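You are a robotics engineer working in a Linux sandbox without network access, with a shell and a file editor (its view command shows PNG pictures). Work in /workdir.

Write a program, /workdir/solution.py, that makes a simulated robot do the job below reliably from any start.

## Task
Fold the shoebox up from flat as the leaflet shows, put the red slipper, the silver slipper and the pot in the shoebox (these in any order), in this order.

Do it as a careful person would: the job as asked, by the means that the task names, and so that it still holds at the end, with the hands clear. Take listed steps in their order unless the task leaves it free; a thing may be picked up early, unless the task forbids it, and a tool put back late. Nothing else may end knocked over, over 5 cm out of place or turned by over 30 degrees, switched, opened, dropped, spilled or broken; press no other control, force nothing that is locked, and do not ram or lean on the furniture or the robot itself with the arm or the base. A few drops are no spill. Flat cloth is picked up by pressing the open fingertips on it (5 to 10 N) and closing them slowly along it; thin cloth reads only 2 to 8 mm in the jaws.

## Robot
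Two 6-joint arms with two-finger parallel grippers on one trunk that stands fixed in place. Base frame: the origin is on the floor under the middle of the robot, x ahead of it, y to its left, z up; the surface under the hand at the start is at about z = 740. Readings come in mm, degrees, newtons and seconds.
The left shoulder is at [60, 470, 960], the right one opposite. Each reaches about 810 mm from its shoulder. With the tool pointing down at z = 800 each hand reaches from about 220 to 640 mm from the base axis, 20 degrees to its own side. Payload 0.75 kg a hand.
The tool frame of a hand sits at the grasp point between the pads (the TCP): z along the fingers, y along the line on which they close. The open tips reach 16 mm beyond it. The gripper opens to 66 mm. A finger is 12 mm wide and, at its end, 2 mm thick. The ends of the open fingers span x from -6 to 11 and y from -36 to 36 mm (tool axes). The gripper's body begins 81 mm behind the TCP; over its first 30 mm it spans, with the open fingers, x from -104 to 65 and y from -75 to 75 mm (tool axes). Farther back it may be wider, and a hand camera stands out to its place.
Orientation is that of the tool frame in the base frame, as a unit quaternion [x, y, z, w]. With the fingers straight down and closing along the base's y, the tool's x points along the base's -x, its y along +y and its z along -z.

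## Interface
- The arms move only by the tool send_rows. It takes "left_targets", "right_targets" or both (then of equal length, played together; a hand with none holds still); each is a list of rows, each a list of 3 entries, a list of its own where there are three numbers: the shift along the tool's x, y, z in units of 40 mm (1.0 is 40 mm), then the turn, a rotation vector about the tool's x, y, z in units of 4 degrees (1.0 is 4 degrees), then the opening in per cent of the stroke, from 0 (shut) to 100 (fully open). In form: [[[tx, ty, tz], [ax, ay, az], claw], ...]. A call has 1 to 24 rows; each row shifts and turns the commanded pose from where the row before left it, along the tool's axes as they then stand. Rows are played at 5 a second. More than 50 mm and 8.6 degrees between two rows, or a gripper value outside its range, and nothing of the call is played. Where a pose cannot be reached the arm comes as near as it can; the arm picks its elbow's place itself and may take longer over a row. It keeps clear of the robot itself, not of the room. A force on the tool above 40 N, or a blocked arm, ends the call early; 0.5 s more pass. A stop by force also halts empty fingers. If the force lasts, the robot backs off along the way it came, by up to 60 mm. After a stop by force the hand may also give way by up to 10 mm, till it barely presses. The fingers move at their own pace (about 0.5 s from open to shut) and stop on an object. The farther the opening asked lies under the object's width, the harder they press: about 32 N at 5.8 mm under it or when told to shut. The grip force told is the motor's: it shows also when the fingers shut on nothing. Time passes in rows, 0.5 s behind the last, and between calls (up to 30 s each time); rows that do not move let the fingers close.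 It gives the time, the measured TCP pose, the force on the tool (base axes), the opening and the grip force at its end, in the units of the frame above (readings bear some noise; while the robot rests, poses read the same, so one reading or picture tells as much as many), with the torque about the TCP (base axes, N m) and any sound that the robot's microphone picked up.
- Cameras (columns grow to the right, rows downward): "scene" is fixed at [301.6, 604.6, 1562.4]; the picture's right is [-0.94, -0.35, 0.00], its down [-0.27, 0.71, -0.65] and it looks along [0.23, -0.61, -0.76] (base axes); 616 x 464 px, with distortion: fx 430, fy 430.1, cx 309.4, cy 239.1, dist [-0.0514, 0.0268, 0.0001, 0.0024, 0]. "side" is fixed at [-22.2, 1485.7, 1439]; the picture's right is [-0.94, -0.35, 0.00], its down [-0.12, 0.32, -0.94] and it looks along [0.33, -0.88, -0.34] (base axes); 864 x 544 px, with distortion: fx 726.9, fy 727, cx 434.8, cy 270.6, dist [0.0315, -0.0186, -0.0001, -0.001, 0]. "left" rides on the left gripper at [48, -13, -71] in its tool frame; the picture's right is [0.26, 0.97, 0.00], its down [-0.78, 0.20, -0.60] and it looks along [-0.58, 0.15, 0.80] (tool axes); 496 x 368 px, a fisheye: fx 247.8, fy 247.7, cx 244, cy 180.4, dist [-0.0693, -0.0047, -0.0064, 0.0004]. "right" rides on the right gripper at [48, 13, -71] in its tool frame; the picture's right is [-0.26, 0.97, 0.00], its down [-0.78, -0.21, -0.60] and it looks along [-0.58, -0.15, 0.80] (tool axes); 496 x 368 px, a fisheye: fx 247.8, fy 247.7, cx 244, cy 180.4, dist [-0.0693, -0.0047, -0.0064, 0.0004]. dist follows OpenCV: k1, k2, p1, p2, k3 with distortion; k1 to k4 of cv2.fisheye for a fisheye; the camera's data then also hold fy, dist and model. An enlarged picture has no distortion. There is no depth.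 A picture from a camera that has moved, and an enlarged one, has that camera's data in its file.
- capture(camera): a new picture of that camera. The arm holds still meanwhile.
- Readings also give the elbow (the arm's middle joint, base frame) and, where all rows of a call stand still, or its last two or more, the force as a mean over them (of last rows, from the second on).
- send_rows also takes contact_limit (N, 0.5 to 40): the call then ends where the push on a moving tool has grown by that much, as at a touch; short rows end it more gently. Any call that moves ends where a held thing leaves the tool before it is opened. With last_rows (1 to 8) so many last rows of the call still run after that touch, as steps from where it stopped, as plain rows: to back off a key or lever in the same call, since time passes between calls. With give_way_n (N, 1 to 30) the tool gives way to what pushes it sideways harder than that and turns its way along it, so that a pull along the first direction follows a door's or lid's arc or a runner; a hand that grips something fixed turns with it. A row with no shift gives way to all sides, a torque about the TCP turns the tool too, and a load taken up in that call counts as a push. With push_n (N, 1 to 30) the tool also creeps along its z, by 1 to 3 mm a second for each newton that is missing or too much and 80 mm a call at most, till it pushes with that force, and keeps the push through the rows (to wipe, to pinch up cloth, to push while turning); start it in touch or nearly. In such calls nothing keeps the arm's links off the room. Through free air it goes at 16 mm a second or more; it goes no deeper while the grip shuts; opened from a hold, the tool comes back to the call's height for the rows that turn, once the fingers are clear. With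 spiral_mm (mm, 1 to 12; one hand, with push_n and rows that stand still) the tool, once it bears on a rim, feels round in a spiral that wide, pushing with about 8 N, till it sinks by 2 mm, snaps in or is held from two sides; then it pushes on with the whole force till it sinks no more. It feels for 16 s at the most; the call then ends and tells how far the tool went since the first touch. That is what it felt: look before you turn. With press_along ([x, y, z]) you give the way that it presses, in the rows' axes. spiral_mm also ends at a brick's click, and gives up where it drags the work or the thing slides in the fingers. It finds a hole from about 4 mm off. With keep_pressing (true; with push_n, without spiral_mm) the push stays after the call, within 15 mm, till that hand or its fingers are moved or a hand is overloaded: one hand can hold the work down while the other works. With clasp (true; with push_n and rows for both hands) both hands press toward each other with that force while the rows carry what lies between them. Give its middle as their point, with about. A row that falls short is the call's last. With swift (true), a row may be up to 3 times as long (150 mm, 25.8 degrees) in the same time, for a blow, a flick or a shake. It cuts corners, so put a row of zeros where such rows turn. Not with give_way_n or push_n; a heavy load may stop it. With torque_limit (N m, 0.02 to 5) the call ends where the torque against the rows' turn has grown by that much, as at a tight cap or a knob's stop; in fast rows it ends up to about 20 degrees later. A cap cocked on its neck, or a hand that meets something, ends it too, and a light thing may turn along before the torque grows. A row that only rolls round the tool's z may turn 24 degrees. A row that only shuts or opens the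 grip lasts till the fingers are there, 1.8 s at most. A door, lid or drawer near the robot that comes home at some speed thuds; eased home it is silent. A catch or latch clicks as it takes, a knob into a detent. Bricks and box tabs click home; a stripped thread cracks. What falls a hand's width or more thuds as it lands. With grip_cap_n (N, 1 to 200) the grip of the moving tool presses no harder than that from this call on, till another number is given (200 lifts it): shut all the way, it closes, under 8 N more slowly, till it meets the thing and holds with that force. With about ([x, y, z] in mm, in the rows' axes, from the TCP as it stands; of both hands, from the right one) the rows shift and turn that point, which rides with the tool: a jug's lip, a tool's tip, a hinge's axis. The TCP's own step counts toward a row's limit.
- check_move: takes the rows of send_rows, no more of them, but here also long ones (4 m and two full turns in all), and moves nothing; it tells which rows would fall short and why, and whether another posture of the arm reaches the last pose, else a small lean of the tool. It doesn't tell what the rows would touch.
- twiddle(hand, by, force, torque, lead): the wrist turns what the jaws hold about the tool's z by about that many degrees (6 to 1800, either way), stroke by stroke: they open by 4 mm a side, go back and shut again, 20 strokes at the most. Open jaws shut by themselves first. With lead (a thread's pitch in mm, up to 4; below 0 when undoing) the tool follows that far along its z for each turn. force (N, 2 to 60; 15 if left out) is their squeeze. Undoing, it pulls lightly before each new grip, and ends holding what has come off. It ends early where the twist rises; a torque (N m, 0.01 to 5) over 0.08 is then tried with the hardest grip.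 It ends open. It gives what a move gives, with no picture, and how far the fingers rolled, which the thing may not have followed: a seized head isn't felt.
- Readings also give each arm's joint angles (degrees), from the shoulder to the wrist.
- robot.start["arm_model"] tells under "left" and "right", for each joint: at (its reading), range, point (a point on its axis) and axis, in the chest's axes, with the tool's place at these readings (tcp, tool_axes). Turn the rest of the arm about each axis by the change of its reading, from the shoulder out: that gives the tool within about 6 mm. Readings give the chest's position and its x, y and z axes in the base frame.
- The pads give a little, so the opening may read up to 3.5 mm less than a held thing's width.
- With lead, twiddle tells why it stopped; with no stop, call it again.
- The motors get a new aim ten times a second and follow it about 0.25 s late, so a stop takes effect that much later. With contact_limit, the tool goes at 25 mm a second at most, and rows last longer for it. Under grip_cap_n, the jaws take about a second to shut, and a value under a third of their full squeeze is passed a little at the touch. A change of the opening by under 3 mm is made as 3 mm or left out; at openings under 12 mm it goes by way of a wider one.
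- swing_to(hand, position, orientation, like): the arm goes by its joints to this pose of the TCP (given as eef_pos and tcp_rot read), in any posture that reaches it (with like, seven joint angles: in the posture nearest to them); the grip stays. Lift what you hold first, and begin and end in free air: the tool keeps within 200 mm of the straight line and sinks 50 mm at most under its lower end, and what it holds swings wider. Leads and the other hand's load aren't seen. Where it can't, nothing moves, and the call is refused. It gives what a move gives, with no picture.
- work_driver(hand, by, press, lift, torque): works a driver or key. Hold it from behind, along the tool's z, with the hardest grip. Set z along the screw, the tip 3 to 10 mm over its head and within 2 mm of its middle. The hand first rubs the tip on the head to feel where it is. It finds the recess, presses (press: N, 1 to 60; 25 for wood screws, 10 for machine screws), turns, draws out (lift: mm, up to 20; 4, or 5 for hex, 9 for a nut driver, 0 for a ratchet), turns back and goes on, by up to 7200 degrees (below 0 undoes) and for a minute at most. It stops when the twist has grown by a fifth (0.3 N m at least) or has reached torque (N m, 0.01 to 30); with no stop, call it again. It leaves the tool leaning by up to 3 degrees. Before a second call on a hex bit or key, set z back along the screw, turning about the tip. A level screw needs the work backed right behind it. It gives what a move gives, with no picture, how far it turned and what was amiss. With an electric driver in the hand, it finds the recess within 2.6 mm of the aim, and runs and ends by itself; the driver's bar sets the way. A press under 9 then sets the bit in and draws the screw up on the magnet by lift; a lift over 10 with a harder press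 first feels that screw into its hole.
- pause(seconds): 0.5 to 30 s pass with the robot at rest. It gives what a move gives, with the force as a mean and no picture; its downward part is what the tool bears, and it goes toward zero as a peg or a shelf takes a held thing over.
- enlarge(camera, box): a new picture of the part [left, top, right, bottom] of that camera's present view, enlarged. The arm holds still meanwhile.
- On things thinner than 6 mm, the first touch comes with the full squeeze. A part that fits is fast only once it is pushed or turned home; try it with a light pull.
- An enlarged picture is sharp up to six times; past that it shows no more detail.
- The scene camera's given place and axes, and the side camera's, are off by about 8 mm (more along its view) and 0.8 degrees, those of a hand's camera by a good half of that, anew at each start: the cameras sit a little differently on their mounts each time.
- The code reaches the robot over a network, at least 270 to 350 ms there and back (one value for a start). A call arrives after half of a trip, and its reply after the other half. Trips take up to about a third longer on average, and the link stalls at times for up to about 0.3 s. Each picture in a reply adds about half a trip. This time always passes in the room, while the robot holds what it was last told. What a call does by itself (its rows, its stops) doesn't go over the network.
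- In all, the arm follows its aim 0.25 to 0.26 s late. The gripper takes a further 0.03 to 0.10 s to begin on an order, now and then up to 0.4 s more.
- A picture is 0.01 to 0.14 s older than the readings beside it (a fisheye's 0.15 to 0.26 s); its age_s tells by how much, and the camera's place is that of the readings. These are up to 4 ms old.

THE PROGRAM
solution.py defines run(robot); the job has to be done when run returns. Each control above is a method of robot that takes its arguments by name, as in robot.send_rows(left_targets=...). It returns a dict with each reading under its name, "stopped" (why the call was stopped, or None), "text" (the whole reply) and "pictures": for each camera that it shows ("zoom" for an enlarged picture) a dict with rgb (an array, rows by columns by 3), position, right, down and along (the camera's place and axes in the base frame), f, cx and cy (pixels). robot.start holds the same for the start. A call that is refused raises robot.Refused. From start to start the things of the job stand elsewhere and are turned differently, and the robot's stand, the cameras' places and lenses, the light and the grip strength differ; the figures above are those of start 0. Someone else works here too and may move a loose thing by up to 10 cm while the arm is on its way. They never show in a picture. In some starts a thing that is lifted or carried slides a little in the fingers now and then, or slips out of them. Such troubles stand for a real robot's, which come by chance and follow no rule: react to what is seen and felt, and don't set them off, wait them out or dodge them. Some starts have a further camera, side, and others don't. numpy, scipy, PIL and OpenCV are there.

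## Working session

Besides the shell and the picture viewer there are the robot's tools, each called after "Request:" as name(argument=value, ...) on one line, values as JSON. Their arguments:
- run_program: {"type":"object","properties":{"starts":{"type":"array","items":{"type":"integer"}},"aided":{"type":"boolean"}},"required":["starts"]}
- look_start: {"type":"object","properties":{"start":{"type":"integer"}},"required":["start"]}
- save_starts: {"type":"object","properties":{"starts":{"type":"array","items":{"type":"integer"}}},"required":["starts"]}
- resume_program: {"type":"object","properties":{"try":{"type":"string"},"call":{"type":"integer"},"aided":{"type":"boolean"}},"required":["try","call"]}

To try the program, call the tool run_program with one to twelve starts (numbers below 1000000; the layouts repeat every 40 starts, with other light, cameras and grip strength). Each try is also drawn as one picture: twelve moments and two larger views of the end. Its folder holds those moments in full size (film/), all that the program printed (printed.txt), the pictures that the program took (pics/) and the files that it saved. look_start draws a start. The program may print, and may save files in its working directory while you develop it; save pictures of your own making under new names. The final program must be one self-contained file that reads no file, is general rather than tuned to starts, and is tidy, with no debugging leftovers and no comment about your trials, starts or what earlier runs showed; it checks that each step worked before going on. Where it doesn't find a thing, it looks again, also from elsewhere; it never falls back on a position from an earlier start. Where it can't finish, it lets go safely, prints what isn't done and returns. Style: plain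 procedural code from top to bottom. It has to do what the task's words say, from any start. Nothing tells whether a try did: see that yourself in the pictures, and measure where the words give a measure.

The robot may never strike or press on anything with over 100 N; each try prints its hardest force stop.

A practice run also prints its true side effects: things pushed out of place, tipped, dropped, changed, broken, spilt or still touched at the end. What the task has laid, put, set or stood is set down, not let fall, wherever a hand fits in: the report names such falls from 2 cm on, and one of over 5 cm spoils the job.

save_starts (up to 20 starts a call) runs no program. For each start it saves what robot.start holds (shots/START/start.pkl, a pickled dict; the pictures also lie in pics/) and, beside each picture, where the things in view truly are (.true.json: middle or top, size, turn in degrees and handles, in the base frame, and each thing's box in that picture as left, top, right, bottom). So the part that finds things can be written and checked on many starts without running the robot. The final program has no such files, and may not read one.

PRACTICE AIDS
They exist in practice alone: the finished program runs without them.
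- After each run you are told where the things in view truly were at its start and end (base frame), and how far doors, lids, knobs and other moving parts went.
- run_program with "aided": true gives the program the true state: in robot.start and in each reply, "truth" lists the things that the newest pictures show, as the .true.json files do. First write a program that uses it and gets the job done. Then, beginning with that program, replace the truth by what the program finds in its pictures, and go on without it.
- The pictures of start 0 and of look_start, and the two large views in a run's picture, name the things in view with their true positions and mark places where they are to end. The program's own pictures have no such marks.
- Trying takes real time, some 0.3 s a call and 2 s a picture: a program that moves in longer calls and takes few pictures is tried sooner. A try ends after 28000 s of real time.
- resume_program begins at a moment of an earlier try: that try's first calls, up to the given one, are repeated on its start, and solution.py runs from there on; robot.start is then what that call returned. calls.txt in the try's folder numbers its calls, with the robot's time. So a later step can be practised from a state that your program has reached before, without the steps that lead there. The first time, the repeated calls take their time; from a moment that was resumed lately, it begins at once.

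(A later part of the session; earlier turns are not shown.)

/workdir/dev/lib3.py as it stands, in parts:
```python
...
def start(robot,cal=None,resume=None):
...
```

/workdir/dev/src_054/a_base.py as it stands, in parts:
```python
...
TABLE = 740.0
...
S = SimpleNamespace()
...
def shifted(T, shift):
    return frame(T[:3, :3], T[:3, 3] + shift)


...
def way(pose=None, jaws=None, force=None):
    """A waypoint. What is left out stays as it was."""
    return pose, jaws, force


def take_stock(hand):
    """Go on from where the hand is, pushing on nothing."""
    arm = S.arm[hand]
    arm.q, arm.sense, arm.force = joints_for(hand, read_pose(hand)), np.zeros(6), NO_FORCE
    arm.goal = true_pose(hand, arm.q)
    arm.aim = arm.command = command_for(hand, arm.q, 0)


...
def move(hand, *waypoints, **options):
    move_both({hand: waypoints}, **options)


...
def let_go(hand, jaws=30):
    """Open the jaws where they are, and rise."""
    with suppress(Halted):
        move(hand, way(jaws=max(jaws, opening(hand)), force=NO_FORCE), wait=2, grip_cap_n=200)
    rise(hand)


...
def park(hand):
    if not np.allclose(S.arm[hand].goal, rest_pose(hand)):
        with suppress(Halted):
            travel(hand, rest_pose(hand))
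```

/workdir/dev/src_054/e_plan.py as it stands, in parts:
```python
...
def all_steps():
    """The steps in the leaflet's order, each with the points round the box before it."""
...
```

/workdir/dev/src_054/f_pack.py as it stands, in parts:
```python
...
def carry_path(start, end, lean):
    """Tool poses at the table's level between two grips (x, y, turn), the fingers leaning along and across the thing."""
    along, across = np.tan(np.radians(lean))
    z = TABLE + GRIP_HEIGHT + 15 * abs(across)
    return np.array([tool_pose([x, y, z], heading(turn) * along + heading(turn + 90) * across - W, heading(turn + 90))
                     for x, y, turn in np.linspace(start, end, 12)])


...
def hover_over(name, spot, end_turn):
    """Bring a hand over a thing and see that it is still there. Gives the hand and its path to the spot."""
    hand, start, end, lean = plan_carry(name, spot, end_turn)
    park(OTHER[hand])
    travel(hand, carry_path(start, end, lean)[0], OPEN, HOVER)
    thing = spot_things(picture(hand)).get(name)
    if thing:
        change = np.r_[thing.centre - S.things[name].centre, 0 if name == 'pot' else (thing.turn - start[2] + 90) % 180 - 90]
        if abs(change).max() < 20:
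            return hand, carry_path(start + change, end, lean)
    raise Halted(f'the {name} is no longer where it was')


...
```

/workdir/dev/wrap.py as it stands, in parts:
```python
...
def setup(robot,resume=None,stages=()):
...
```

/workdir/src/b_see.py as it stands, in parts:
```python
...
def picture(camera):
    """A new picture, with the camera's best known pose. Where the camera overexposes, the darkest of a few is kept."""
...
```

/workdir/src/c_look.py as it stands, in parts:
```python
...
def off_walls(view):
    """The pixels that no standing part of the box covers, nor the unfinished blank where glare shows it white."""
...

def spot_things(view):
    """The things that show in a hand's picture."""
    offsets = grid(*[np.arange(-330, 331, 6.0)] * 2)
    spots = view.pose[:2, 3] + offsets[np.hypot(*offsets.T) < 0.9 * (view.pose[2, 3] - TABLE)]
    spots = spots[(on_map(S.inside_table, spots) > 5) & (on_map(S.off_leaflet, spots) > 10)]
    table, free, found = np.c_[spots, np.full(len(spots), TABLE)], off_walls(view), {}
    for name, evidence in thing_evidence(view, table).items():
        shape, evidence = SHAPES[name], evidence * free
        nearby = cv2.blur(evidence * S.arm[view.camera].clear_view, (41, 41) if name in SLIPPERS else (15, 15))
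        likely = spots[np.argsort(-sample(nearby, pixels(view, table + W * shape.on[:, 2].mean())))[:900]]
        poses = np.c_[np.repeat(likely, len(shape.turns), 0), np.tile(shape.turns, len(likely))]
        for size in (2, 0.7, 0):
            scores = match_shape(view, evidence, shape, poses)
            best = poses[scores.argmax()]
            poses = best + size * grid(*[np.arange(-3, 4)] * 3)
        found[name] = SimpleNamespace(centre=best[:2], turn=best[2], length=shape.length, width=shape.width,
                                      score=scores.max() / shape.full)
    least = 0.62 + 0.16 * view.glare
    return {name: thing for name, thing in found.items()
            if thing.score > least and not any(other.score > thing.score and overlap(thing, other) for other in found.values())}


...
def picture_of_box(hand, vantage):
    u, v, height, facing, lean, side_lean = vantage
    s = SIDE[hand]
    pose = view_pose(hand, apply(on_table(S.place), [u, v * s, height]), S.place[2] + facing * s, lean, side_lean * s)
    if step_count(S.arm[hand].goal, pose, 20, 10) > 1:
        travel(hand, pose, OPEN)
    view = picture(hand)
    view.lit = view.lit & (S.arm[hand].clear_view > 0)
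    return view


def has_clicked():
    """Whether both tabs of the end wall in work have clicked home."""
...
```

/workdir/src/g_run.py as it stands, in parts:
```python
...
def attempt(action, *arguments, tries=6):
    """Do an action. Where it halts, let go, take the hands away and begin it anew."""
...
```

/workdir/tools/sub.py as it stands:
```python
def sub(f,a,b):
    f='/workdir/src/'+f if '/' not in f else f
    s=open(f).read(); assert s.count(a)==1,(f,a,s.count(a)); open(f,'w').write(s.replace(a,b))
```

```bash
cd /workdir; grep -H "put_in.*HALTED\|carry.*HALTED\|set_aside.*HALTED" runs/*/log.txt | cut -c1-170 | head -30; awk '{printf "%s:%s:%s ", $1,int($2),substr($4,1,2)}' runs/062_start2008/calls.txt | fold -w 220
```

```text
runs/043_start13/log.txt:< put_in @359 HALTED the silver slipper is not in the jaws [364 1 7.1] FW=89 BW=89 LFE=90 LBE=90 RFE=90 RBE=90 LOW=90 LWT=88 LIW=91 ROW=90 RWT=88
runs/043_start13/log.txt:< put_in @371 HALTED out of reach [364 1 7.1] FW=89 BW=89 LFE=90 LBE=90 RFE=90 RBE=90 LOW=90 LWT=88 LIW=91 ROW=90 RWT=88 RIW=92
runs/043_start13/log.txt:< put_in @382 HALTED out of reach [364 1 7.1] FW=89 BW=89 LFE=90 LBE=90 RFE=90 RBE=90 LOW=90 LWT=88 LIW=91 ROW=90 RWT=88 RIW=92
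runs/043_start13/log.txt:< put_in @393 HALTED out of reach [364 1 7.1] FW=89 BW=89 LFE=90 LBE=90 RFE=90 RBE=90 LOW=90 LWT=88 LIW=91 ROW=90 RWT=88 RIW=92
runs/043_start13/log.txt:< put_in @404 HALTED out of reach [364 1 7.1] FW=89 BW=89 LFE=90 LBE=90 RFE=90 RBE=90 LOW=90 LWT=88 LIW=91 ROW=90 RWT=88 RIW=92
runs/043_start13/log.txt:< put_in @415 HALTED out of reach [364 1 7.1] FW=89 BW=89 LFE=90 LBE=90 RFE=90 RBE=90 LOW=90 LWT=88 LIW=91 ROW=90 RWT=88 RIW=92
runs/043_start13/log.txt:< put_in @426 HALTED out of reach [364 1 7.1] FW=89 BW=89 LFE=90 LBE=90 RFE=90 RBE=90 LOW=90 LWT=88 LIW=91 ROW=90 RWT=88 RIW=92
runs/043_start13/log.txt:< put_in @437 HALTED out of reach [364 1 7.1] FW=89 BW=89 LFE=90 LBE=90 RFE=90 RBE=90 LOW=90 LWT=88 LIW=91 ROW=90 RWT=88 RIW=92
runs/043_start2/log.txt:< set_aside @66 HALTED stopped in row 4 (left hand): the held thing left the tool; the commanded pose is now the measured o [344 32 12.1] 
runs/043_start24/log.txt:< set_aside @60 HALTED the red slipper is no longer where it was [475 -89 1.1] 
runs/044_start2/log.txt:< set_aside @69 HALTED the silver slipper is no longer where it was [344 32 12.1] 
runs/044_start43/log.txt:< set_aside @63 HALTED stopped in row 7 (left hand): the held thing left the tool; the commanded pose is now the measured o [416 -155 -15.3] 
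runs/047_start56/log.txt:< set_aside @82 HALTED stopped in row 1 (right hand): the held thing left the tool; the commanded pose is now the measured  [291 -88 -30.3] 
runs/047_start57/log.txt:< set_aside @63 HALTED the silver slipper is no longer where it was [280 46 174.9] 
runs/048_start61/log.txt:< set_aside @59 HALTED the silver slipper is no longer where it was [415 -16 4.0] 
runs/048_start62/log.txt:< set_aside @73 HALTED the silver slipper is no longer where it was [414 5 18.0] 
runs/048_start62/log.txt:< put_in @311 HALTED stopped in row 5 (left hand): the held thing left the tool; the commanded pose is now the measured o [372 -5 5.9] FW=89 BW=9
runs/048_start62/log.txt:< put_in @346 HALTED stopped in row 5 (right hand): the held thing left the tool; the commanded pose is now the measured  [371 2 6.0] FW=89 BW=90
runs/048_start62/log.txt:< put_in @363 HALTED stopped in row 6 (right hand): the held thing left the tool; the commanded pose is now the measured  [371 2 6.0] FW=89 BW=90
runs/048_start67/log.txt:< put_in @286 HALTED stopped in row 6 (left hand): the held thing left the tool; the commanded pose is now the measured o [365 -13 6.8] FW=90 BW=
runs/048_start67/log.txt:< put_in @296 HALTED the red slipper is no longer where it was [365 -13 6.8] FW=90 BW=89 LFE=90 LBE=90 RFE=90 RBE=90 LOW=90 LWT=89 LIW=91 ROW=90 
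runs/054_start92/log.txt:< set_aside @66 HALTED stopped in row 5 (left hand): the force on the tool changed by as much as was asked; the commanded p [380 -85 29.8] 
runs/054_start92/log.txt:< put_in @384 HALTED stopped in row 2 (left hand): the force on the tool changed by as much as was asked; the commanded p [362 -11 8.1] FW=90 BW=
runs/054_start92/log.txt:< put_in @434 HALTED stopped in row 1 (right hand): the force on the tool changed by as much as was asked; the commanded  [362 -3 9.0] FW=90 BW=8
runs/061_start1015/log.txt:< put_in @300 HALTED stopped in row 6 (left hand): the held thing left the tool; the commanded pose is now the measured o [368 -10 6.8] FW=89 B
runs/061_start1024/log.txt:< put_in @328 HALTED the silver slipper is no longer where it was [372 -8 6.0] FW=89 BW=90 LFE=90 LBE=90 RFE=90 RBE=90 LOW=90 LWT=88 LIW=91 ROW
runs/061_start1024/log.txt:< put_in @339 HALTED the silver slipper is no longer where it was [372 -8 6.0] FW=89 BW=90 LFE=90 LBE=90 RFE=90 RBE=90 LOW=90 LWT=88 LIW=91 ROW
runs/061_start1076/log.txt:< set_aside @71 HALTED the red slipper is no longer where it was [485 -129 6.8] 
1:2:sw 2:3:sw 3:4:ca 4:6:sw 5:6:ca 6:8:sw 7:10:sw 8:11:ca 9:13:sw 10:16:sw 11:16:ca 12:19:sw 13:19:ca 14:22:sw 15:22:ca 16:25:sw 17:25:ca 18:28:sw 19:29:ca 20:31:sw 21:32:ca 22:35:sw 23:35:ca 24:37:sw 25:38:ca 26:41:sw 2
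7:43:sw 28:44:ca 29:47:sw 30:48:ca 31:50:sw 32:51:ca 33:55:sw 34:55:ca 35:58:sw 36:59:ca 37:61:sw 38:62:ca 39:65:sw 40:65:ca 41:67:sw 42:68:ca 43:71:sw 44:102:sw 45:104:sw 46:104:ca 47:108:sw 48:110:sw 49:111:ca 50:114:s
w 51:115:ca 52:121:sw 53:122:sw 54:123:ca 55:128:sw 56:128:ca 57:133:se 58:135:se 59:137:se 60:140:se 61:141:se 62:143:se 63:145:se 64:147:se 65:149:sw 66:151:sw 67:151:ca 68:156:sw 69:156:ca 70:161:se 71:164:se 72:165:s
e 73:168:se 74:170:se 75:172:se 76:173:se 77:175:se 78:177:se 79:178:sw 80:179:ca 81:183:se 82:185:sw 83:187:se 84:188:sw 85:190:se 86:192:se 87:198:se 88:199:se 89:202:se 90:204:sw 91:206:se 92:207:sw 93:207:ca 94:210:s
w 95:212:se 96:214:se 97:215:sw 98:216:ca 99:218:se 100:220:sw 101:222:se 102:225:se 103:227:se 104:229:se 105:230:se 106:233:se 107:234:se 108:240:se 109:242:se 110:244:se 111:245:se 112:246:se 113:249:se 114:251:se 115
:252:se 116:254:sw 117:255:ca 118:258:se 119:261:sw 120:262:se 121:264:sw 122:265:se 123:267:se 124:269:se 125:271:sw 126:271:ca 127:273:se 128:275:sw 129:277:se 130:280:se 131:283:se 132:284:se 133:285:se 134:288:se 135
:289:se 136:295:se 137:298:se 138:299:se 139:300:se 140:301:se 141:304:se 142:306:se 143:307:se 144:309:sw 145:309:ca 146:313:se 147:314:sw 148:316:se 149:318:se 150:318:ca 151:320:se 152:322:sw 153:324:se 154:326:se 155
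:332:se 156:336:se 157:339:se 158:341:se 159:343:se 160:344:sw 161:345:ca 162:348:sw 163:351:se 164:353:sw 165:355:se 166:357:sw 167:360:sw 168:362:se 169:363:se 170:367:se 171:370:se 172:372:sw 173:374:se 174:375:sw 175
:376:ca 176:379:sw 177:381:se 178:383:se 179:383:ca 180:385:se 181:388:sw 182:391:se 183:392:se 184:398:se 185:403:se 186:407:se 187:409:se 188:410:se 189:412:sw 190:412:ca 191:416:se 192:418:sw 193:420:se 194:421:sw 195
:423:se 196:425:se 197:427:se 198:429:sw 199:430:ca 200:432:se 201:433:sw 202:436:se 203:437:se 204:443:se 205:449:se 206:451:se 207:454:se 208:456:se 209:457:se 210:459:sw 211:460:ca 212:461:ca 213:463:se 214:466:sw 215
:468:se 216:470:se 217:476:se 218:481:se 219:484:se 220:486:se 221:488:se 222:489:sw 223:490:ca 224:491:ca 225:493:se 226:495:sw 227:497:se 228:500:se 229:503:se 230:504:se 231:506:se 232:508:se 233:510:se 234:515:se 235
:519:se 236:523:se 237:526:se 238:531:se 239:537:se 240:539:se 241:542:se 242:543:se 243:544:se 244:545:se 245:546:se 246:549:se 247:551:se 248:552:se 249:554:se 250:556:se 251:558:se 252:560:se 253:563:sw 254:565:sw 255
:567:se 256:569:sw 257:569:ca 258:573:sw 259:573:ca 260:576:sw 261:576:ca 262:583:sw 263:584:se 264:586:sw 265:586:ca 266:590:sw 267:592:sw 268:592:ca 269:597:sw 270:597:ca 271:601:se 272:604:sw 273:605:se 274:607:se 275
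:609:sw 276:609:ca 277:613:se 278:615:sw 279:617:se 280:618:sw 281:620:se 282:622:se 283:624:se 284:626:sw 285:627:ca 286:629:se 287:630:sw 288:632:se 289:635:se 290:638:se 291:640:se 292:641:se 293:644:se 294:645:se 295
:651:se 296:654:se 297:658:se 298:661:se 299:667:se 300:673:se 301:676:se 302:679:se 303:681:se 304:682:se 305:684:se 306:686:se 307:687:se 308:690:se 309:691:se 310:693:sw 311:693:ca 312:697:se 313:700:sw 314:700:ca 315
:703:sw 316:704:ca 317:708:sw 318:708:ca 319:713:se 320:717:se 321:719:se 322:721:se 323:723:se 324:725:se 325:726:se 326:728:sw 327:730:se 328:732:sw 329:732:ca 330:735:sw 331:736:ca 332:739:sw 333:740:ca 334:743:sw 335
:744:ca 336:748:sw 337:748:ca 338:752:sw 339:753:ca 340:758:se 341:760:se 342:762:se 343:768:se 344:770:se 345:771:se 346:773:se 347:775:se 348:776:se 349:778:sw 350:778:ca 351:782:sw 352:782:ca 353:785:sw 354:787:se 355
:788:sw 356:789:ca 357:793:sw 358:793:ca 359:798:se 360:801:se 361:803:se 362:808:se 363:810:se 364:812:se 365:813:se 366:816:se 367:817:se 368:818:sw 369:819:ca 370:823:sw 371:826:sw 372:826:ca 373:829:sw 374:831:sw 375
:831:ca 376:837:sw 377:837:ca 378:842:se 379:845:se 380:848:se 381:853:se 382:855:se 383:856:se 384:858:se 385:860:se 386:862:se 387:864:sw 388:864:ca 389:869:sw 390:871:sw 391:872:ca 392:874:sw 393:874:ca 394:879:sw 395
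:881:sw 396:881:ca 397:885:sw 398:886:ca 399:890:sw 
```

View /workdir/runs/062_start2008/film.png

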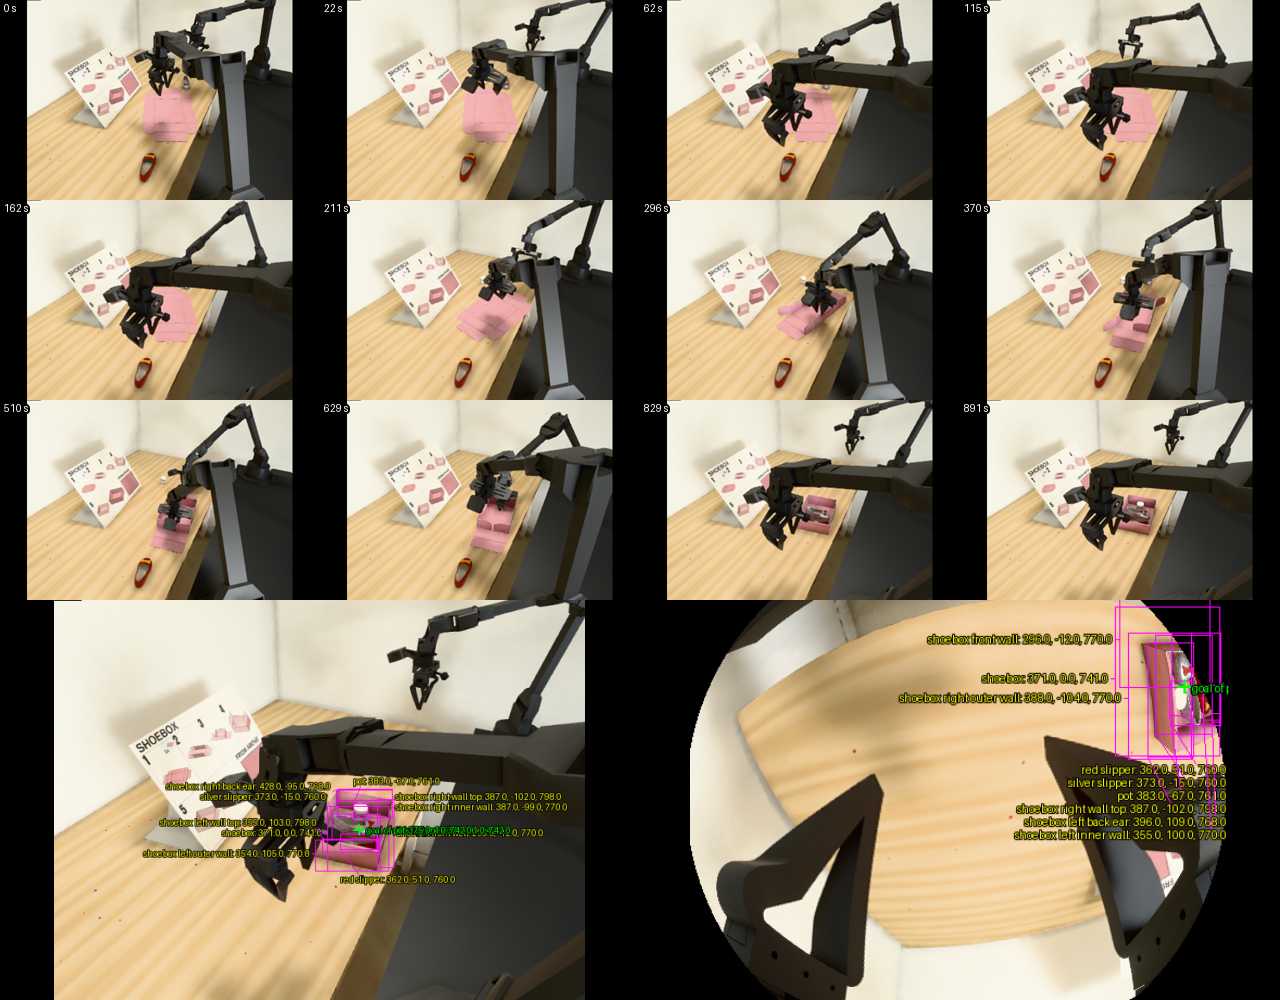

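```bash
cd /workdir; cat tools/sub.py; cat dev/sol_dev.py; python - <<'E'
import sys; sys.path.insert(0,'tools')
from sub import sub
sub('c_look.py','''def spot_things(view):
    """The things that show in a hand's picture."""''','''def spot_things(view, before_walls=False):
    """The things that show in a hand's picture; against the box's walls only with `before_walls`."""''')
sub('c_look.py','''np.full(len(spots), TABLE)], off_walls(view), {}''','''np.full(len(spots), TABLE)], before_walls or off_walls(view), {}''')
sub('f_pack.py','''    thing = spot_things(picture(hand)).get(name)
    if thing:
        change = np.r_[thing.centre - S.things[name].centre, 0 if name == 'pot' else (thing.turn - start[2] + 90) % 180 - 90]
        if abs(change).max() < 20:
            return hand, carry_path(start + change, end, lean)
''','''    view = picture(hand)
    for thing in filter(None, (spot_things(view, before_walls).get(name) for before_walls in (False, True))):
        change = np.r_[thing.centre - S.things[name].centre, 0 if name == 'pot' else (thing.turn - start[2] + 90) % 180 - 90]
        if abs(change).max() < 20:
            return hand, carry_path(start + change, end, lean)
''')
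E
cat dev/wrap.py
```

```text
def sub(f,a,b):
    f='/workdir/src/'+f if '/' not in f else f
    s=open(f).read(); assert s.count(a)==1,(f,a,s.count(a)); open(f,'w').write(s.replace(a,b))
import sys; sys.path.insert(0,'/workdir/dev')
import wrap, watch
def run(robot):
    m,spy=wrap.setup(robot,stages=('calibrate','set_aside','drag_box','do_step','put_in'))
    watch.watch(m,spy)
    m.run(spy)
import sys,os,pickle,types,glob,time,inspect,traceback,copy
import numpy as np
np.set_printoptions(precision=1,suppress=True,linewidth=250)
def source(): return ''.join(open(f).read() for f in sorted(glob.glob('/workdir/src/[a-z]_*.py')))
def load(keep=False):
    m=types.ModuleType('sol'); src=source(); sys.modules['sol']=m
    if keep: open('sol_used.py','w').write(src)
    exec(compile(src,os.path.abspath('sol_used.py') if keep else 'sol','exec'),m.__dict__); return m
LOG=None
def log(*a): print(*a,file=LOG,flush=True)
def short(t): return ''.join(w[0] for w in t['name'][8:].split()).upper()
ORDER=('FW','BW','LFE','LBE','RFE','RBE','LOW','LWT','LIW','ROW','RWT','RIW')
def true_place(T):
    b=T['shoebox']; a0=np.radians((b['yaw']+180)%180-90); H={short(t):t for t in T.values() if 'pivot' in t}
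    M={'FW':(-76,0),'BW':(76,0),'LOW':(0,105.7),'ROW':(0,-105.7)}
    p=np.array([(0,0)]+[M[k] for k in M if k in H],float); q=np.array([b['centre'][:2]]+[H[k]['pivot'][:2] for k in M if k in H],float)
    pc,qc=p.mean(0),q.mean(0); a=np.angle((((q-qc)@[1,1j])*np.conj((p-pc)@[1,1j])).sum()+8000*np.exp(1j*a0)); c=qc@[1,1j]-np.exp(1j*a)*(pc@[1,1j])
    return np.array([c.real,c.imag,np.degrees(a)])
class Spy:
    def __init__(s,robot,m,n=0):
        s.r=robot; s.m=m; s.n=n; s.start=robot.start; s.Refused=robot.Refused; s.T={}; s.last=''; s.place=None; s.t=0; s.shots=[]; s.eat(robot.start)
    def eat(s,r):
        T={t['name']:t for t in r.get('truth',[])}; s.T.update(T); s.t=r.get('time',s.t)
        if 'shoebox' in T: s.place=true_place(T)
    def folds(s): return {short(t):t['now'] for t in s.T.values() if 'now' in t}
    def state(s):
        if s.place is None: return ''
        F=s.folds(); return f"[{s.place[0]:.0f} {s.place[1]:.0f} {s.place[2]:.1f}] "+' '.join(f"{k}={F[k]:.0f}" for k in ORDER if k in F and abs(F[k])>.6)
    def __getattr__(s,name):
        def f(**k):
            fr=[x for x in traceback.extract_stack() if x.filename.endswith('sol_used.py')]
            who=[x for x in fr if x.name not in ('send','play','move_both','move','swing','picture','travel','park','<listcomp>','holding','rise')]
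            tag=f'{who[-1].name}:{who[-1].lineno}' if who else ''
            try: r=getattr(s.r,name)(**k)
            except s.Refused as e: s.n+=1; log(f'#{s.n} {tag} {name} REFUSED',str(e)[:200]); raise
            s.n+=1; s.eat(r); S=s.m.S; out=''
            if name=='capture':
                s.shots.append(dict(n=s.n,tag=tag,camera=k['camera'],T=copy.deepcopy(s.T),place=s.place,folds=s.folds(),S=snap(S),pic=r['pictures'][k['camera']]))
                pickle.dump(s.shots.pop(),open(f'shot_{s.n:04d}.pkl','wb'))
            if 'time' in r:
                old=S.reply; S.reply=r
                for h in ('left','right'):
                    if h+'_targets' in k:
                        e=s.m.here(h)[:3,3]-S.arm[h].goal[:3,3]; out+=f" {h[0].upper()}{e.round(0)} F{np.array(r[h+'_force']).round(0)} o{r[h+'_opening']:.1f}/{r[h+'_finger_force']:.0f}"
                S.reply=old
            far=[l for l in r.get('text','').split('\n') if 'out of reach' in l or 'falls short' in l or 'fell short' in l]
            st=s.state(); new=' '.join(x for x in st.replace(' ','_',2).split() if x not in s.last.replace(' ','_',2).split()); s.last=st
            log(f"#{s.n} {s.t:.0f}s {tag} {name[:4] if name!='send_rows' else ''}{out}".replace('. ',' ').replace('.]',']'),new,('STOP '+r['stopped'][:100]) if r.get('stopped') else '',r.get('heard') or '',*far)
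            return r
        return f
def snap(S): return pickle.dumps({k:v for k,v in vars(S).items() if k not in ('robot','reply','steps')}|{'reply':{k:v for k,v in S.reply.items() if k not in('pictures','truth','text')}})
def setup(robot,resume=None,stages=()):
    global LOG; LOG=open('log.txt','w'); m=load(True); spy=Spy(robot,m,resume[1] if resume else 0)
    if resume:
        vars(m.S).update(pickle.load(open(f'/workdir/runs/{resume[0]}/state_{resume[1]:04d}.pkl','rb'))); m.S.robot=spy
    def stage(name):
        g=getattr(m,name)
        def f(*a,**k):
            open(f'state_{spy.n:04d}.pkl','wb').write(snap(m.S)); log(f'> {name} {a[0][0].name if name=="do_step" else a[0] if name in ("carry","drag_box","put_in","set_aside") else ""} @{spy.n} {spy.state()}')
            try: r=g(*a,**k)
            except m.Halted as e: log(f'< {name} @{spy.n} HALTED {str(e)[:100]}',spy.state()); raise
            log(f'< {name} @{spy.n} ->',r if isinstance(r,(bool,np.bool_,float,int,str,type(None))) else '',f'est {m.S.place}' if hasattr(m.S,'place') else '',spy.state()); open(f'state_{spy.n:04d}.pkl','wb').write(snap(m.S)); return r
        setattr(m,name,f)
    for n in stages: stage(n)
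    m.print=lambda *a:(log('PRINT',*a),print(*a))
    return m,spy
NAMES={'FW':'front','BW':'back','LFE':'left front ear','LBE':'left back ear','RFE':'right front ear','RBE':'right back ear','LOW':'left outer','LWT':'left top','LIW':'left inner','ROW':'right outer','RWT':'right top','RIW':'right inner'}
def gauge(m,spy):
    m.S.G=m.on_table(m.S.place)@np.linalg.inv(m.on_table(spy.place))
def in_my_frame(m,place):
    T=m.S.G@m.on_table(place); return np.array([T[0,3],T[1,3],np.degrees(np.arctan2(T[1,0],T[0,0]))])
def true_thing(m,spy,name):
    t=spy.T[name]; p=in_my_frame(m,[*t['centre'][:2],t['yaw']+90]); return types.SimpleNamespace(centre=p[:2],turn=p[2],length=t['size'][1],width=t['size'][0])
```

```bash
cd /workdir; cp dev/sol_dev.py solution.py
```

```text
(no output)
```

Request:
run_program(starts=[2000], aided=true)

```text
start 2000: the program ran to its end; ended at 863 s after 390 calls; force stops 0; side effects: none; picture: runs/064_start2000/film.png
truly, at the start (base frame, mm): shoebox middle [466.0, -10.0, 741.0], turned -101.0 degrees; red slipper middle [489.0, 322.0, 758.0], turned 126.0 degrees; shoebox inside top [470.0, -10.0, 742.0], turned -101.0 degrees; silver slipper middle [478.0, -307.0, 758.0], turned -26.0 degrees; pot middle [631.0, -295.0, 759.0], turned -79.0 degrees; shoebox left front ear middle [392.0, 146.0, 741.0], turned to 0.0 degrees (shut 90.0, open 0.0); shoebox front wall middle [363.0, 11.0, 741.0], turned to 0.0 degrees (shut 90.0, open 0.0); shoebox left outer wall middle [492.0, 122.0, 741.0], turned to 0.0 degrees (shut 90.0, open 0.0); shoebox left wall top middle [498.0, 153.0, 741.0], turned to 0.0 degrees (shut 90.0, open 0.0); shoebox left inner wall middle [504.0, 182.0, 741.0], turned to 0.0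 degrees (shut 90.0, open 0.0); shoebox right front ear middle [338.0, -125.0, 741.0], turned to 0.0 degrees (shut 90.0, open 0.0); shoebox right inner wall middle [428.0, -202.0, 741.0], turned to 0.0 degrees (shut 90.0, open 0.0); shoebox right wall top middle [434.0, -172.0, 741.0], turned to 0.0 degrees (shut 90.0, open 0.0); shoebox right outer wall middle [440.0, -141.0, 741.0], turned to 0.0 degrees (shut 90.0, open 0.0); shoebox left back ear middle [594.0, 105.0, 741.0], turned to 0.0 degrees (shut 90.0, open 0.0); shoebox back wall middle [569.0, -30.0, 741.0], turned to 0.0 degrees (shut 90.0, open 0.0)
truly, at the end (base frame, mm): shoebox middle [388.0, 6.0, 741.0], turned -90.0 degrees; red slipper middle [393.0, 57.0, 760.0], turned 91.0 degrees; shoebox inside top [392.0, 6.0, 742.0], turned -90.0 degrees; silver slipper middle [388.0, -9.0, 760.0], turned -91.0 degrees; pot middle [389.0, -60.0, 761.0], turned -29.0 degrees; shoebox left wall top middle [388.0, 110.0, 798.0], turned to 89.9 degrees (shut 90.0, open 0.0); shoebox right wall top middle [388.0, -97.0, 798.0], turned to 89.2 degrees (shut 90.0, open 0.0); shoebox left front ear middle [346.0, 110.0, 768.0], turned to 89.6 degrees (shut 90.0, open 0.0); shoebox left outer wall middle [388.0, 112.0, 770.0], turned to 89.5 degrees (shut 90.0, open 0.0); shoebox left inner wall middle [388.0, 107.0, 770.0], turned to 89.4 degrees (shut 90.0, open 0.0); shoebox right front ear middle [346.0, -97.0, 768.0], turned to 89.6 degrees (shut 90.0, open 0.0); shoebox right outer wall middle [388.0, -100.0, 770.0], turned to 89.5 degrees (shut 90.0, open 0.0); shoebox right inner wall middle [388.0, -95.0, 770.0], turned to 90.1 degrees (shut 90.0, open 0.0); shoebox left back ear middle [430.0, 110.0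, 768.0], turned to 89.6 degrees (shut 90.0, open 0.0); shoebox right back ear middle [430.0, -97.0, 768.0], turned to 89.6 degrees (shut 90.0, open 0.0); shoebox front wall middle [312.0, 6.0, 770.0], turned to 89.3 degrees (shut 90.0, open 0.0)
truly, parts that move: shoebox left front ear turns from 90 (shut) to 0 (open) degrees: 0 at the start, -72.5 to 159.3 on the way, 89.6 at the end; shoebox front wall turns from 90 (shut) to 0 (open) degrees: 0 at the start, 0 to 162.3 on the way, 89.3 at the end; shoebox left outer wall turns from 90 (shut) to 0 (open) degrees: 0 at the start, -0.1 to 90.4 on the way, 89.5 at the end; shoebox left wall top turns from 90 (shut) to 0 (open) degrees: 0 at the start, 0 to 101.5 on the way, 89.9 at the end; shoebox left inner wall turns from 90 (shut) to 0 (open) degrees: 0 at the start, 0 to 106.2 on the way, 89.4 at the end; shoebox right front ear turns from 90 (shut) to 0 (open) degrees: 0 at the start, -72.5 to 160.2 on the way, 89.6 at the end; shoebox right inner wall turns from 90 (shut) to 0 (open) degrees: 0 at the start, 0 to 104.6 on the way, 90.1 at the end; shoebox right wall top turns from 90 (shut) to 0 (open) degrees: 0 at the start, 0 to 101.4 on the way, 89.2 at the end
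```

```bash
cd /workdir; grep "^[<>] put_in" runs/064_start2000/log.txt | cut -c1-100; ls runs/064_start2000/state_* | tail -4
cat > solution.py <<'E'
import sys, glob; sys.path.insert(0,'/workdir/dev')
import wrap, numpy as np
def run(robot):
    n = int(sorted(glob.glob('/workdir/runs/064_start2000/state_*'))[-2][-8:-4])
    m,spy=wrap.setup(robot,resume=('064_start2000',n),stages=('put_in',))
    S=m.S; S.reply=robot.start; S.place=np.array([392.,10,2])
    for h in m.HANDS: m.take_stock(h)
    S.arm['right'].jaws=0; S.arm['left'].jaws=66
    T=S.arm['right'].goal.copy(); T[:3,3]=[395,-52,833]
    m.move('right',m.way(T),mm=25); m.move('right',m.way(m.shifted(T,-68*m.W)),mm=8); m.let_go('right',50)
    S.things['pot'].centre=np.array([395.,-52])
    steps=m.all_steps(); slots={'red slipper':(52,0),'silver slipper':(-13,0),'pot':(-67,90)}
    outside=m.attempt(m.things_outside,steps[-1],slots); print('outside',outside,S.place)
    for name in outside: m.attempt(m.pack,steps[-1],name,slots[name],tries=3)
    print('outside',m.attempt(m.things_outside,steps[-1],slots))
    for h in m.HANDS: m.park(h)
E
```

```text
> put_in red slipper @326 [391 2 0.9] FW=89 BW=90 LFE=90 LBE=90 RFE=90 RBE=90 LOW=90 LWT=90 LIW=89 R
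< put_in @341 -> None est [391.5  -1.2   1. ] [391 9 0.8] FW=89 BW=90 LFE=90 LBE=90 RFE=90 RBE=90 LO
> put_in silver slipper @343 [391 9 0.8] FW=89 BW=90 LFE=90 LBE=90 RFE=90 RBE=90 LOW=90 LWT=90 LIW=8
< put_in @360 -> None est [391.5   6.8   1.1] [391 9 0.8] FW=89 BW=90 LFE=90 LBE=90 RFE=90 RBE=90 LO
> put_in pot @363 [391 9 0.8] FW=89 BW=90 LFE=90 LBE=90 RFE=90 RBE=90 LOW=90 LWT=90 LIW=89 ROW=90 RW
< put_in @379 -> None est [392.    6.    1.2] [388 6 0.0] FW=89 BW=90 LFE=90 LBE=90 RFE=90 RBE=90 LO
runs/064_start2000/state_0343.pkl
runs/064_start2000/state_0360.pkl
runs/064_start2000/state_0363.pkl
runs/064_start2000/state_0379.pkl
```

Request:
resume_program(try="062_start2000", call=384, aided=true)

```text
start 2000: the program ran to its end; ended at 898 s after 26 calls; force stops 0; side effects: none; picture: runs/065_start2000/film.png
truly, at the start (base frame, mm): shoebox middle [466.0, -10.0, 741.0], turned -101.0 degrees; red slipper middle [489.0, 322.0, 758.0], turned 126.0 degrees; shoebox inside top [470.0, -10.0, 742.0], turned -101.0 degrees; silver slipper middle [478.0, -307.0, 758.0], turned -26.0 degrees; pot middle [631.0, -295.0, 759.0], turned -79.0 degrees; shoebox left front ear middle [392.0, 146.0, 741.0], turned to 0.0 degrees (shut 90.0, open 0.0); shoebox front wall middle [363.0, 11.0, 741.0], turned to 0.0 degrees (shut 90.0, open 0.0); shoebox left outer wall middle [492.0, 122.0, 741.0], turned to 0.0 degrees (shut 90.0, open 0.0); shoebox left wall top middle [498.0, 153.0, 741.0], turned to 0.0 degrees (shut 90.0, open 0.0); shoebox left inner wall middle [504.0, 182.0, 741.0], turned to 0.0 degrees (shut 90.0, open 0.0); shoebox right front ear middle [338.0, -125.0, 741.0], turned to 0.0 degrees (shut 90.0, open 0.0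); shoebox right inner wall middle [428.0, -202.0, 741.0], turned to 0.0 degrees (shut 90.0, open 0.0); shoebox right wall top middle [434.0, -172.0, 741.0], turned to 0.0 degrees (shut 90.0, open 0.0); shoebox right outer wall middle [440.0, -141.0, 741.0], turned to 0.0 degrees (shut 90.0, open 0.0); shoebox left back ear middle [594.0, 105.0, 741.0], turned to 0.0 degrees (shut 90.0, open 0.0); shoebox back wall middle [569.0, -30.0, 741.0], turned to 0.0 degrees (shut 90.0, open 0.0)
truly, at the end (base frame, mm): shoebox middle [394.0, 2.0, 741.0], turned -87.0 degrees; red slipper middle [392.0, 54.0, 760.0], turned 90.0 degrees; shoebox inside top [398.0, 3.0, 742.0], turned -87.0 degrees; silver slipper middle [383.0, 5.0, 760.0], turned -95.0 degrees; pot middle [404.0, -49.0, 761.0], turned -80.0 degrees; shoebox left wall top middle [388.0, 106.0, 798.0], turned to 88.7 degrees (shut 90.0, open 0.0); shoebox right wall top middle [400.0, -101.0, 798.0], turned to 88.7 degrees (shut 90.0, open 0.0); shoebox right front ear middle [358.0, -104.0, 768.0], turned to 89.6 degrees (shut 90.0, open 0.0); shoebox left outer wall middle [388.0, 108.0, 770.0], turned to 89.5 degrees (shut 90.0, open 0.0); shoebox right outer wall middle [400.0, -104.0, 770.0], turned to 89.5 degrees (shut 90.0, open 0.0); shoebox left inner wall middle [388.0, 103.0, 770.0], turned to 90.5 degrees (shut 90.0, open 0.0); shoebox right inner wall middle [399.0, -98.0, 770.0], turned to 90.5 degrees (shut 90.0, open 0.0); shoebox left back ear middle [430.0, 108.0, 768.0], turned to 89.6 degrees (shut 90.0, open 0.0); shoebox right back ear middle [442.0, -99.0, 768.0], turned to 89.6 degrees (shut 90.0, open 0.0); shoebox front wall middle [318.0, -2.0, 770.0], turned to 89.4 degrees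 (shut 90.0, open 0.0)
truly, parts that move: shoebox left front ear turns from 90 (shut) to 0 (open) degrees: 0 at the start, 0 to 89.6 on the way, 89.6 at the end; shoebox front wall turns from 90 (shut) to 0 (open) degrees: 0 at the start, 0 to 89.4 on the way, 89.4 at the end; shoebox left outer wall turns from 90 (shut) to 0 (open) degrees: 0 at the start, 0 to 89.5 on the way, 89.5 at the end; shoebox left wall top turns from 90 (shut) to 0 (open) degrees: 0 at the start, 0 to 88.7 on the way, 88.7 at the end; shoebox left inner wall turns from 90 (shut) to 0 (open) degrees: 0 at the start, 0 to 90.5 on the way, 90.5 at the end; shoebox right front ear turns from 90 (shut) to 0 (open) degrees: 0 at the start, 0 to 89.6 on the way, 89.6 at the end; shoebox right inner wall turns from 90 (shut) to 0 (open) degrees: 0 at the start, 0 to 90.5 on the way, 90.5 at the end; shoebox right wall top turns from 90 (shut) to 0 (open) degrees: 0 at the start, 0 to 88.7 on the way, 88.7 at the end
outside [] [395.4  -0.7   3.5]
outside []
```

```bash
cd /workdir; sed -i "s/T\[:3,3\]=\[395,-52,833\]/T[:3,3]=[395,-52,815]; m.move('right',m.way(m.shifted(S.arm['right'].goal,-15*m.W)))/; s/-68\*m.W/-51*m.W/" solution.py; grep -n "815" solution.py
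```

```text
9:    T=S.arm['right'].goal.copy(); T[:3,3]=[395,-52,815]; m.move('right',m.way(m.shifted(S.arm['right'].goal,-15*m.W)))
```

Request:
resume_program(try="062_start2000", call=384, aided=true)

```text
start 2000: the program ran to its end; ended at 1102 s after 140 calls; force stops 0; side effects: pot was let fall 2 cm into its place; picture: runs/066_start2000/film.png
truly, at the start (base frame, mm): shoebox middle [466.0, -10.0, 741.0], turned -101.0 degrees; red slipper middle [489.0, 322.0, 758.0], turned 126.0 degrees; shoebox inside top [470.0, -10.0, 742.0], turned -101.0 degrees; silver slipper middle [478.0, -307.0, 758.0], turned -26.0 degrees; pot middle [631.0, -295.0, 759.0], turned -79.0 degrees; shoebox left front ear middle [392.0, 146.0, 741.0], turned to 0.0 degrees (shut 90.0, open 0.0); shoebox front wall middle [363.0, 11.0, 741.0], turned to 0.0 degrees (shut 90.0, open 0.0); shoebox left outer wall middle [492.0, 122.0, 741.0], turned to 0.0 degrees (shut 90.0, open 0.0); shoebox left wall top middle [498.0, 153.0, 741.0], turned to 0.0 degrees (shut 90.0, open 0.0); shoebox left inner wall middle [504.0, 182.0, 741.0], turned to 0.0 degrees (shut 90.0, open 0.0); shoebox right front ear middle [338.0, -125.0, 741.0], turned to 0.0 degrees (shut 90.0, open 0.0); shoebox right inner wall middle [428.0, -202.0, 741.0], turned to 0.0 degrees (shut 90.0, open 0.0); shoebox right wall top middle [434.0, -172.0, 741.0], turned to 0.0 degrees (shut 90.0, open 0.0); shoebox right outer wall middle [440.0, -141.0, 741.0], turned to 0.0 degrees (shut 90.0, open 0.0); shoebox left back ear middle [594.0, 105.0, 741.0], turned to 0.0 degrees (shut 90.0, open 0.0); shoebox back wall middle [569.0, -30.0, 741.0], turned to 0.0 degrees (shut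 90.0, open 0.0)
truly, at the end (base frame, mm): shoebox middle [368.0, 109.0, 741.0], turned -84.0 degrees; red slipper middle [366.0, 158.0, 760.0], turned 97.0 degrees; shoebox inside top [372.0, 109.0, 742.0], turned -84.0 degrees; silver slipper middle [369.0, 85.0, 760.0], turned -87.0 degrees; pot middle [413.0, -23.0, 759.0], turned -76.0 degrees; shoebox left wall top middle [357.0, 212.0, 798.0], turned to 88.7 degrees (shut 90.0, open 0.0); shoebox left outer wall middle [357.0, 214.0, 770.0], turned to 89.5 degrees (shut 90.0, open 0.0); shoebox left inner wall middle [357.0, 209.0, 770.0], turned to 90.5 degrees (shut 90.0, open 0.0); shoebox left front ear middle [315.0, 207.0, 768.0], turned to 89.6 degrees (shut 90.0, open 0.0); shoebox front wall middle [292.0, 100.0, 770.0], turned to 89.4 degrees (shut 90.0, open 0.0); shoebox back wall middle [444.0, 117.0, 770.0], turned to 89.4 degrees (shut 90.0, open 0.0); shoebox right wall top middle [380.0, 5.0, 798.0], turned to 88.7 degrees (shut 90.0, open 0.0); shoebox right inner wall middle [379.0, 8.0, 770.0], turned to 90.6 degrees (shut 90.0, open 0.0); shoebox right outer wall middle [380.0, 3.0, 770.0], turned to 89.5 degrees (shut 90.0, open 0.0)
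truly, parts that move: shoebox left front ear turns from 90 (shut) to 0 (open) degrees: 0 at the start, 0 to 89.6 on the way, 89.6 at the end; shoebox front wall turns from 90 (shut) to 0 (open) degrees: 0 at the start, 0 to 89.4 on the way, 89.4 at the end; shoebox left outer wall turns from 90 (shut) to 0 (open) degrees: 0 at the start, 0 to 89.5 on the way, 89.5 at the end; shoebox left wall top turns from 90 (shut) to 0 (open) degrees: 0 at the start, 0 to 88.7 on the way, 88.7 at the end; shoebox left inner wall turns from 90 (shut) to 0 (open) degrees: 0 at the start, 0 to 90.5 on the way, 90.5 at the end; shoebox right front ear turns from 90 (shut) to 0 (open) degrees: 0 at the start, 0 to 89.6 on the way, 89.6 at the end; shoebox right inner wall turns from 90 (shut) to 0 (open) degrees: 0 at the start, 0 to 90.6 on the way, 90.6 at the end; shoebox right wall top turns from 90 (shut) to 0 (open) degrees: 0 at the start, 0 to 88.7 on the way, 88.7 at the end
outside ['red slipper'] [380.2  15.    5.9]
outside ['pot']
```

```bash
cd /workdir; cut -c1-190 runs/066_start2000/log.txt | head -150
```

```text
#364 842s   R[ 3  1 13] F[5 0 2] o35.0/12 [392_10_1.8] FW=89 BW=89 RBE=90 LOW=90 LWT=89 RWT=89 RIW=90  
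#365 845s   R[ 5  1 13] F[ -7 -10  -0] o35.0/12 [369_76_5.6]  
#366 848s   R[10 10 39] F[-7 -7 23] o35.0/11 [374_86_5.3] RIW=91  
#367 849s let_go:346  R[ 7  2 13] F[1 2 3] o50.0/0 [370_98_6.0]  
#368 852s let_go:347  R[ 5 -1 11] F[ 0  0 -4] o50.0/0   
#369 853s see_box:1546 swin   
#370 855s picture_of_box:921 swin   
#371 855s picture_of_box:922 capt RFE=90 LIW=90 ROW=90  
#372 858s look_down:884 swin   
#373 858s look_down:885 capt   
#374 861s look_down:884 swin   
#375 861s look_down:885 capt LBE=90  
#376 865s look_down:884 swin   
#377 865s look_down:885 capt   
#378 869s look_down:884 swin   
#379 869s look_down:885 capt LFE=90  
#380 872s look_down:884 swin   
#381 872s look_down:885 capt   
#382 876s look_down:883 swin   
#383 877s look_down:884  R[-2 -1  0] F[5 2 0] o65.9/0   
#384 879s look_down:884 swin   
#385 879s look_down:885 capt   
#386 882s look_down:884 swin   
#387 882s look_down:885 capt   
#388 887s look_down:883 swin   
#389 889s look_down:884 swin   
#390 889s look_down:885 capt   
#391 892s look_down:884 swin   
#392 892s look_down:885 capt   
#393 895s look_down:884 swin   
#394 895s look_down:885 capt   
#395 899s look_down:884 swin   
#396 899s look_down:885 capt   
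#397 902s look_down:884 swin   
#398 902s look_down:885 capt   
#399 906s look_down:884 swin   
#400 906s look_down:885 capt   
#401 909s look_down:883 swin   
#402 912s look_down:884 swin   
#403 912s look_down:885 capt   
#404 916s look_down:883 swin   
#405 918s look_down:884 swin   
#406 918s look_down:885 capt   
#407 922s look_down:883 swin   
#408 924s look_down:884 swin   
#409 924s look_down:885 capt   
#410 927s look_down:884 swin   
#411 927s look_down:885 capt   
#412 931s look_down:883 swin   
#413 932s look_down:884 swin   
#414 932s look_down:885 capt   
#415 936s look_down:884 swin   
#416 936s look_down:885 capt   
#417 939s look_down:883 swin   
#418 942s look_down:884 swin   
#419 942s look_down:885 capt   
#420 946s look_down:883 swin   
#421 948s look_down:884 swin   
#422 948s look_down:885 capt   
#423 952s look_down:883 swin   
#424 953s look_down:884 swin   
#425 953s look_down:885 capt   
#426 957s look_down:884 swin   
#427 957s look_down:885 capt   
#428 961s look_down:883 swin   
#429 962s look_down:884 swin   
#430 962s look_down:885 capt   
#431 966s look_down:883 swin   
#432 968s look_down:884 swin   
#433 968s look_down:885 capt   
#434 972s look_down:883 swin   
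#435 974s look_down:884 swin   
#436 974s look_down:885 capt   
#437 977s look_down:884 swin   
#438 977s look_down:885 capt   
#439 981s look_down:883 swin   
#440 982s look_down:884 swin   
#441 982s look_down:885 capt   
#442 986s look_down:884 swin   
#443 986s look_down:885 capt   
#444 990s look_down:884 swin   
#445 990s look_down:885 capt   
#446 994s look_down:883 swin   
#447 995s look_down:884 swin   
#448 995s look_down:885 capt   
#449 999s look_down:884 swin   
#450 999s look_down:885 capt   
#451 1003s look_down:884 swin   
#452 1003s look_down:885 capt   
#453 1006s look_down:883 swin   
#454 1008s look_down:884 swin   
#455 1008s look_down:885 capt   
#456 1012s look_down:884 swin   
#457 1012s look_down:885 capt   
#458 1016s look_down:884 swin   
#459 1016s look_down:885 capt   
#460 1020s look_down:884 swin   
#461 1020s look_down:885 capt   
#462 1023s look_down:884 swin   
#463 1023s look_down:885 capt   
#464 1027s look_down:884 swin   
#465 1027s look_down:885 capt   
#466 1031s look_down:883 swin   
#467 1034s look_down:884 swin   
#468 1034s look_down:885 capt   
#469 1037s look_down:883 swin   
#470 1040s look_down:884 swin   
#471 1040s look_down:885 capt   
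#472 1043s see_box:1546 swin   
#473 1045s picture_of_box:921 swin   
#474 1045s picture_of_box:922 capt   
#475 1047s picture_of_box:921 swin   
#476 1047s picture_of_box:922 capt   
> put_in red slipper @476 [370 98 6.0] FW=89 BW=89 LFE=90 LBE=90 RFE=90 RBE=90 LOW=90 LWT=89 LIW=90 ROW=90 RWT=89 RIW=91
#477 1050s look_down:884 swin   
#478 1050s look_down:885 capt   
#479 1053s look_down:884 swin   
#480 1053s look_down:885 capt   
#481 1059s hover_over:1434 swin   
#482 1059s hover_over:1435 capt   
#483 1063s carry:1454  L[-0 -1  1] F[ 1 -3  4] o65.9/0 [368_105_5.9]  
#484 1066s carry:1457  L[-2 -0 -3] F[-2  1  3] o47.7/12   
#485 1068s carry:1458  L[-1 -0  0] F[-1  1 -6] o47.7/11   
#486 1071s carry:1459  L[ 0  0 -0] F[ 7 -8 -3] o47.7/13   
#487 1073s carry:1460  L[ 0  1 -0] F[ 2 -2  2] o47.7/13   
#488 1074s carry:1461  L[-1  2 -1] F[ 2 -2  3] o47.7/13   
#489 1076s let_go:346  L[-0  2 -1] F[-1  0  2] o57.7/0 [369_108_6.1]  
#490 1078s let_go:347  L[-1  1  0] F[ 1  1 -5] o57.8/0 [368_109_6.2]  
#491 1079s look_down:884  L[-0 -0  3] F[-0  0 -5] o65.8/0   
#492 1082s look_down:884 swin   
#493 1082s look_down:885 capt   
< put_in @493 -> None est [370.8  97.3   5.9] [368 109 6.2] FW=89 BW=89 LFE=90 LBE=90 RFE=90 RBE=90 LOW=90 LWT=89 LIW=90 ROW=90 RWT=89 RIW=91
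#494 1086s picture_of_box:921 swin   
#495 1086s picture_of_box:922 capt   
#496 1089s look_down:884 swin   
#497 1089s look_down:885 capt   
#498 1092s look_down:884 swin   
#499 1092s look_down:885 capt   
#500 1096s look_down:883 swin   
#501 1098s look_down:884 swin   
#502 1098s look_down:885 capt   
#503 1102s  swin   
```

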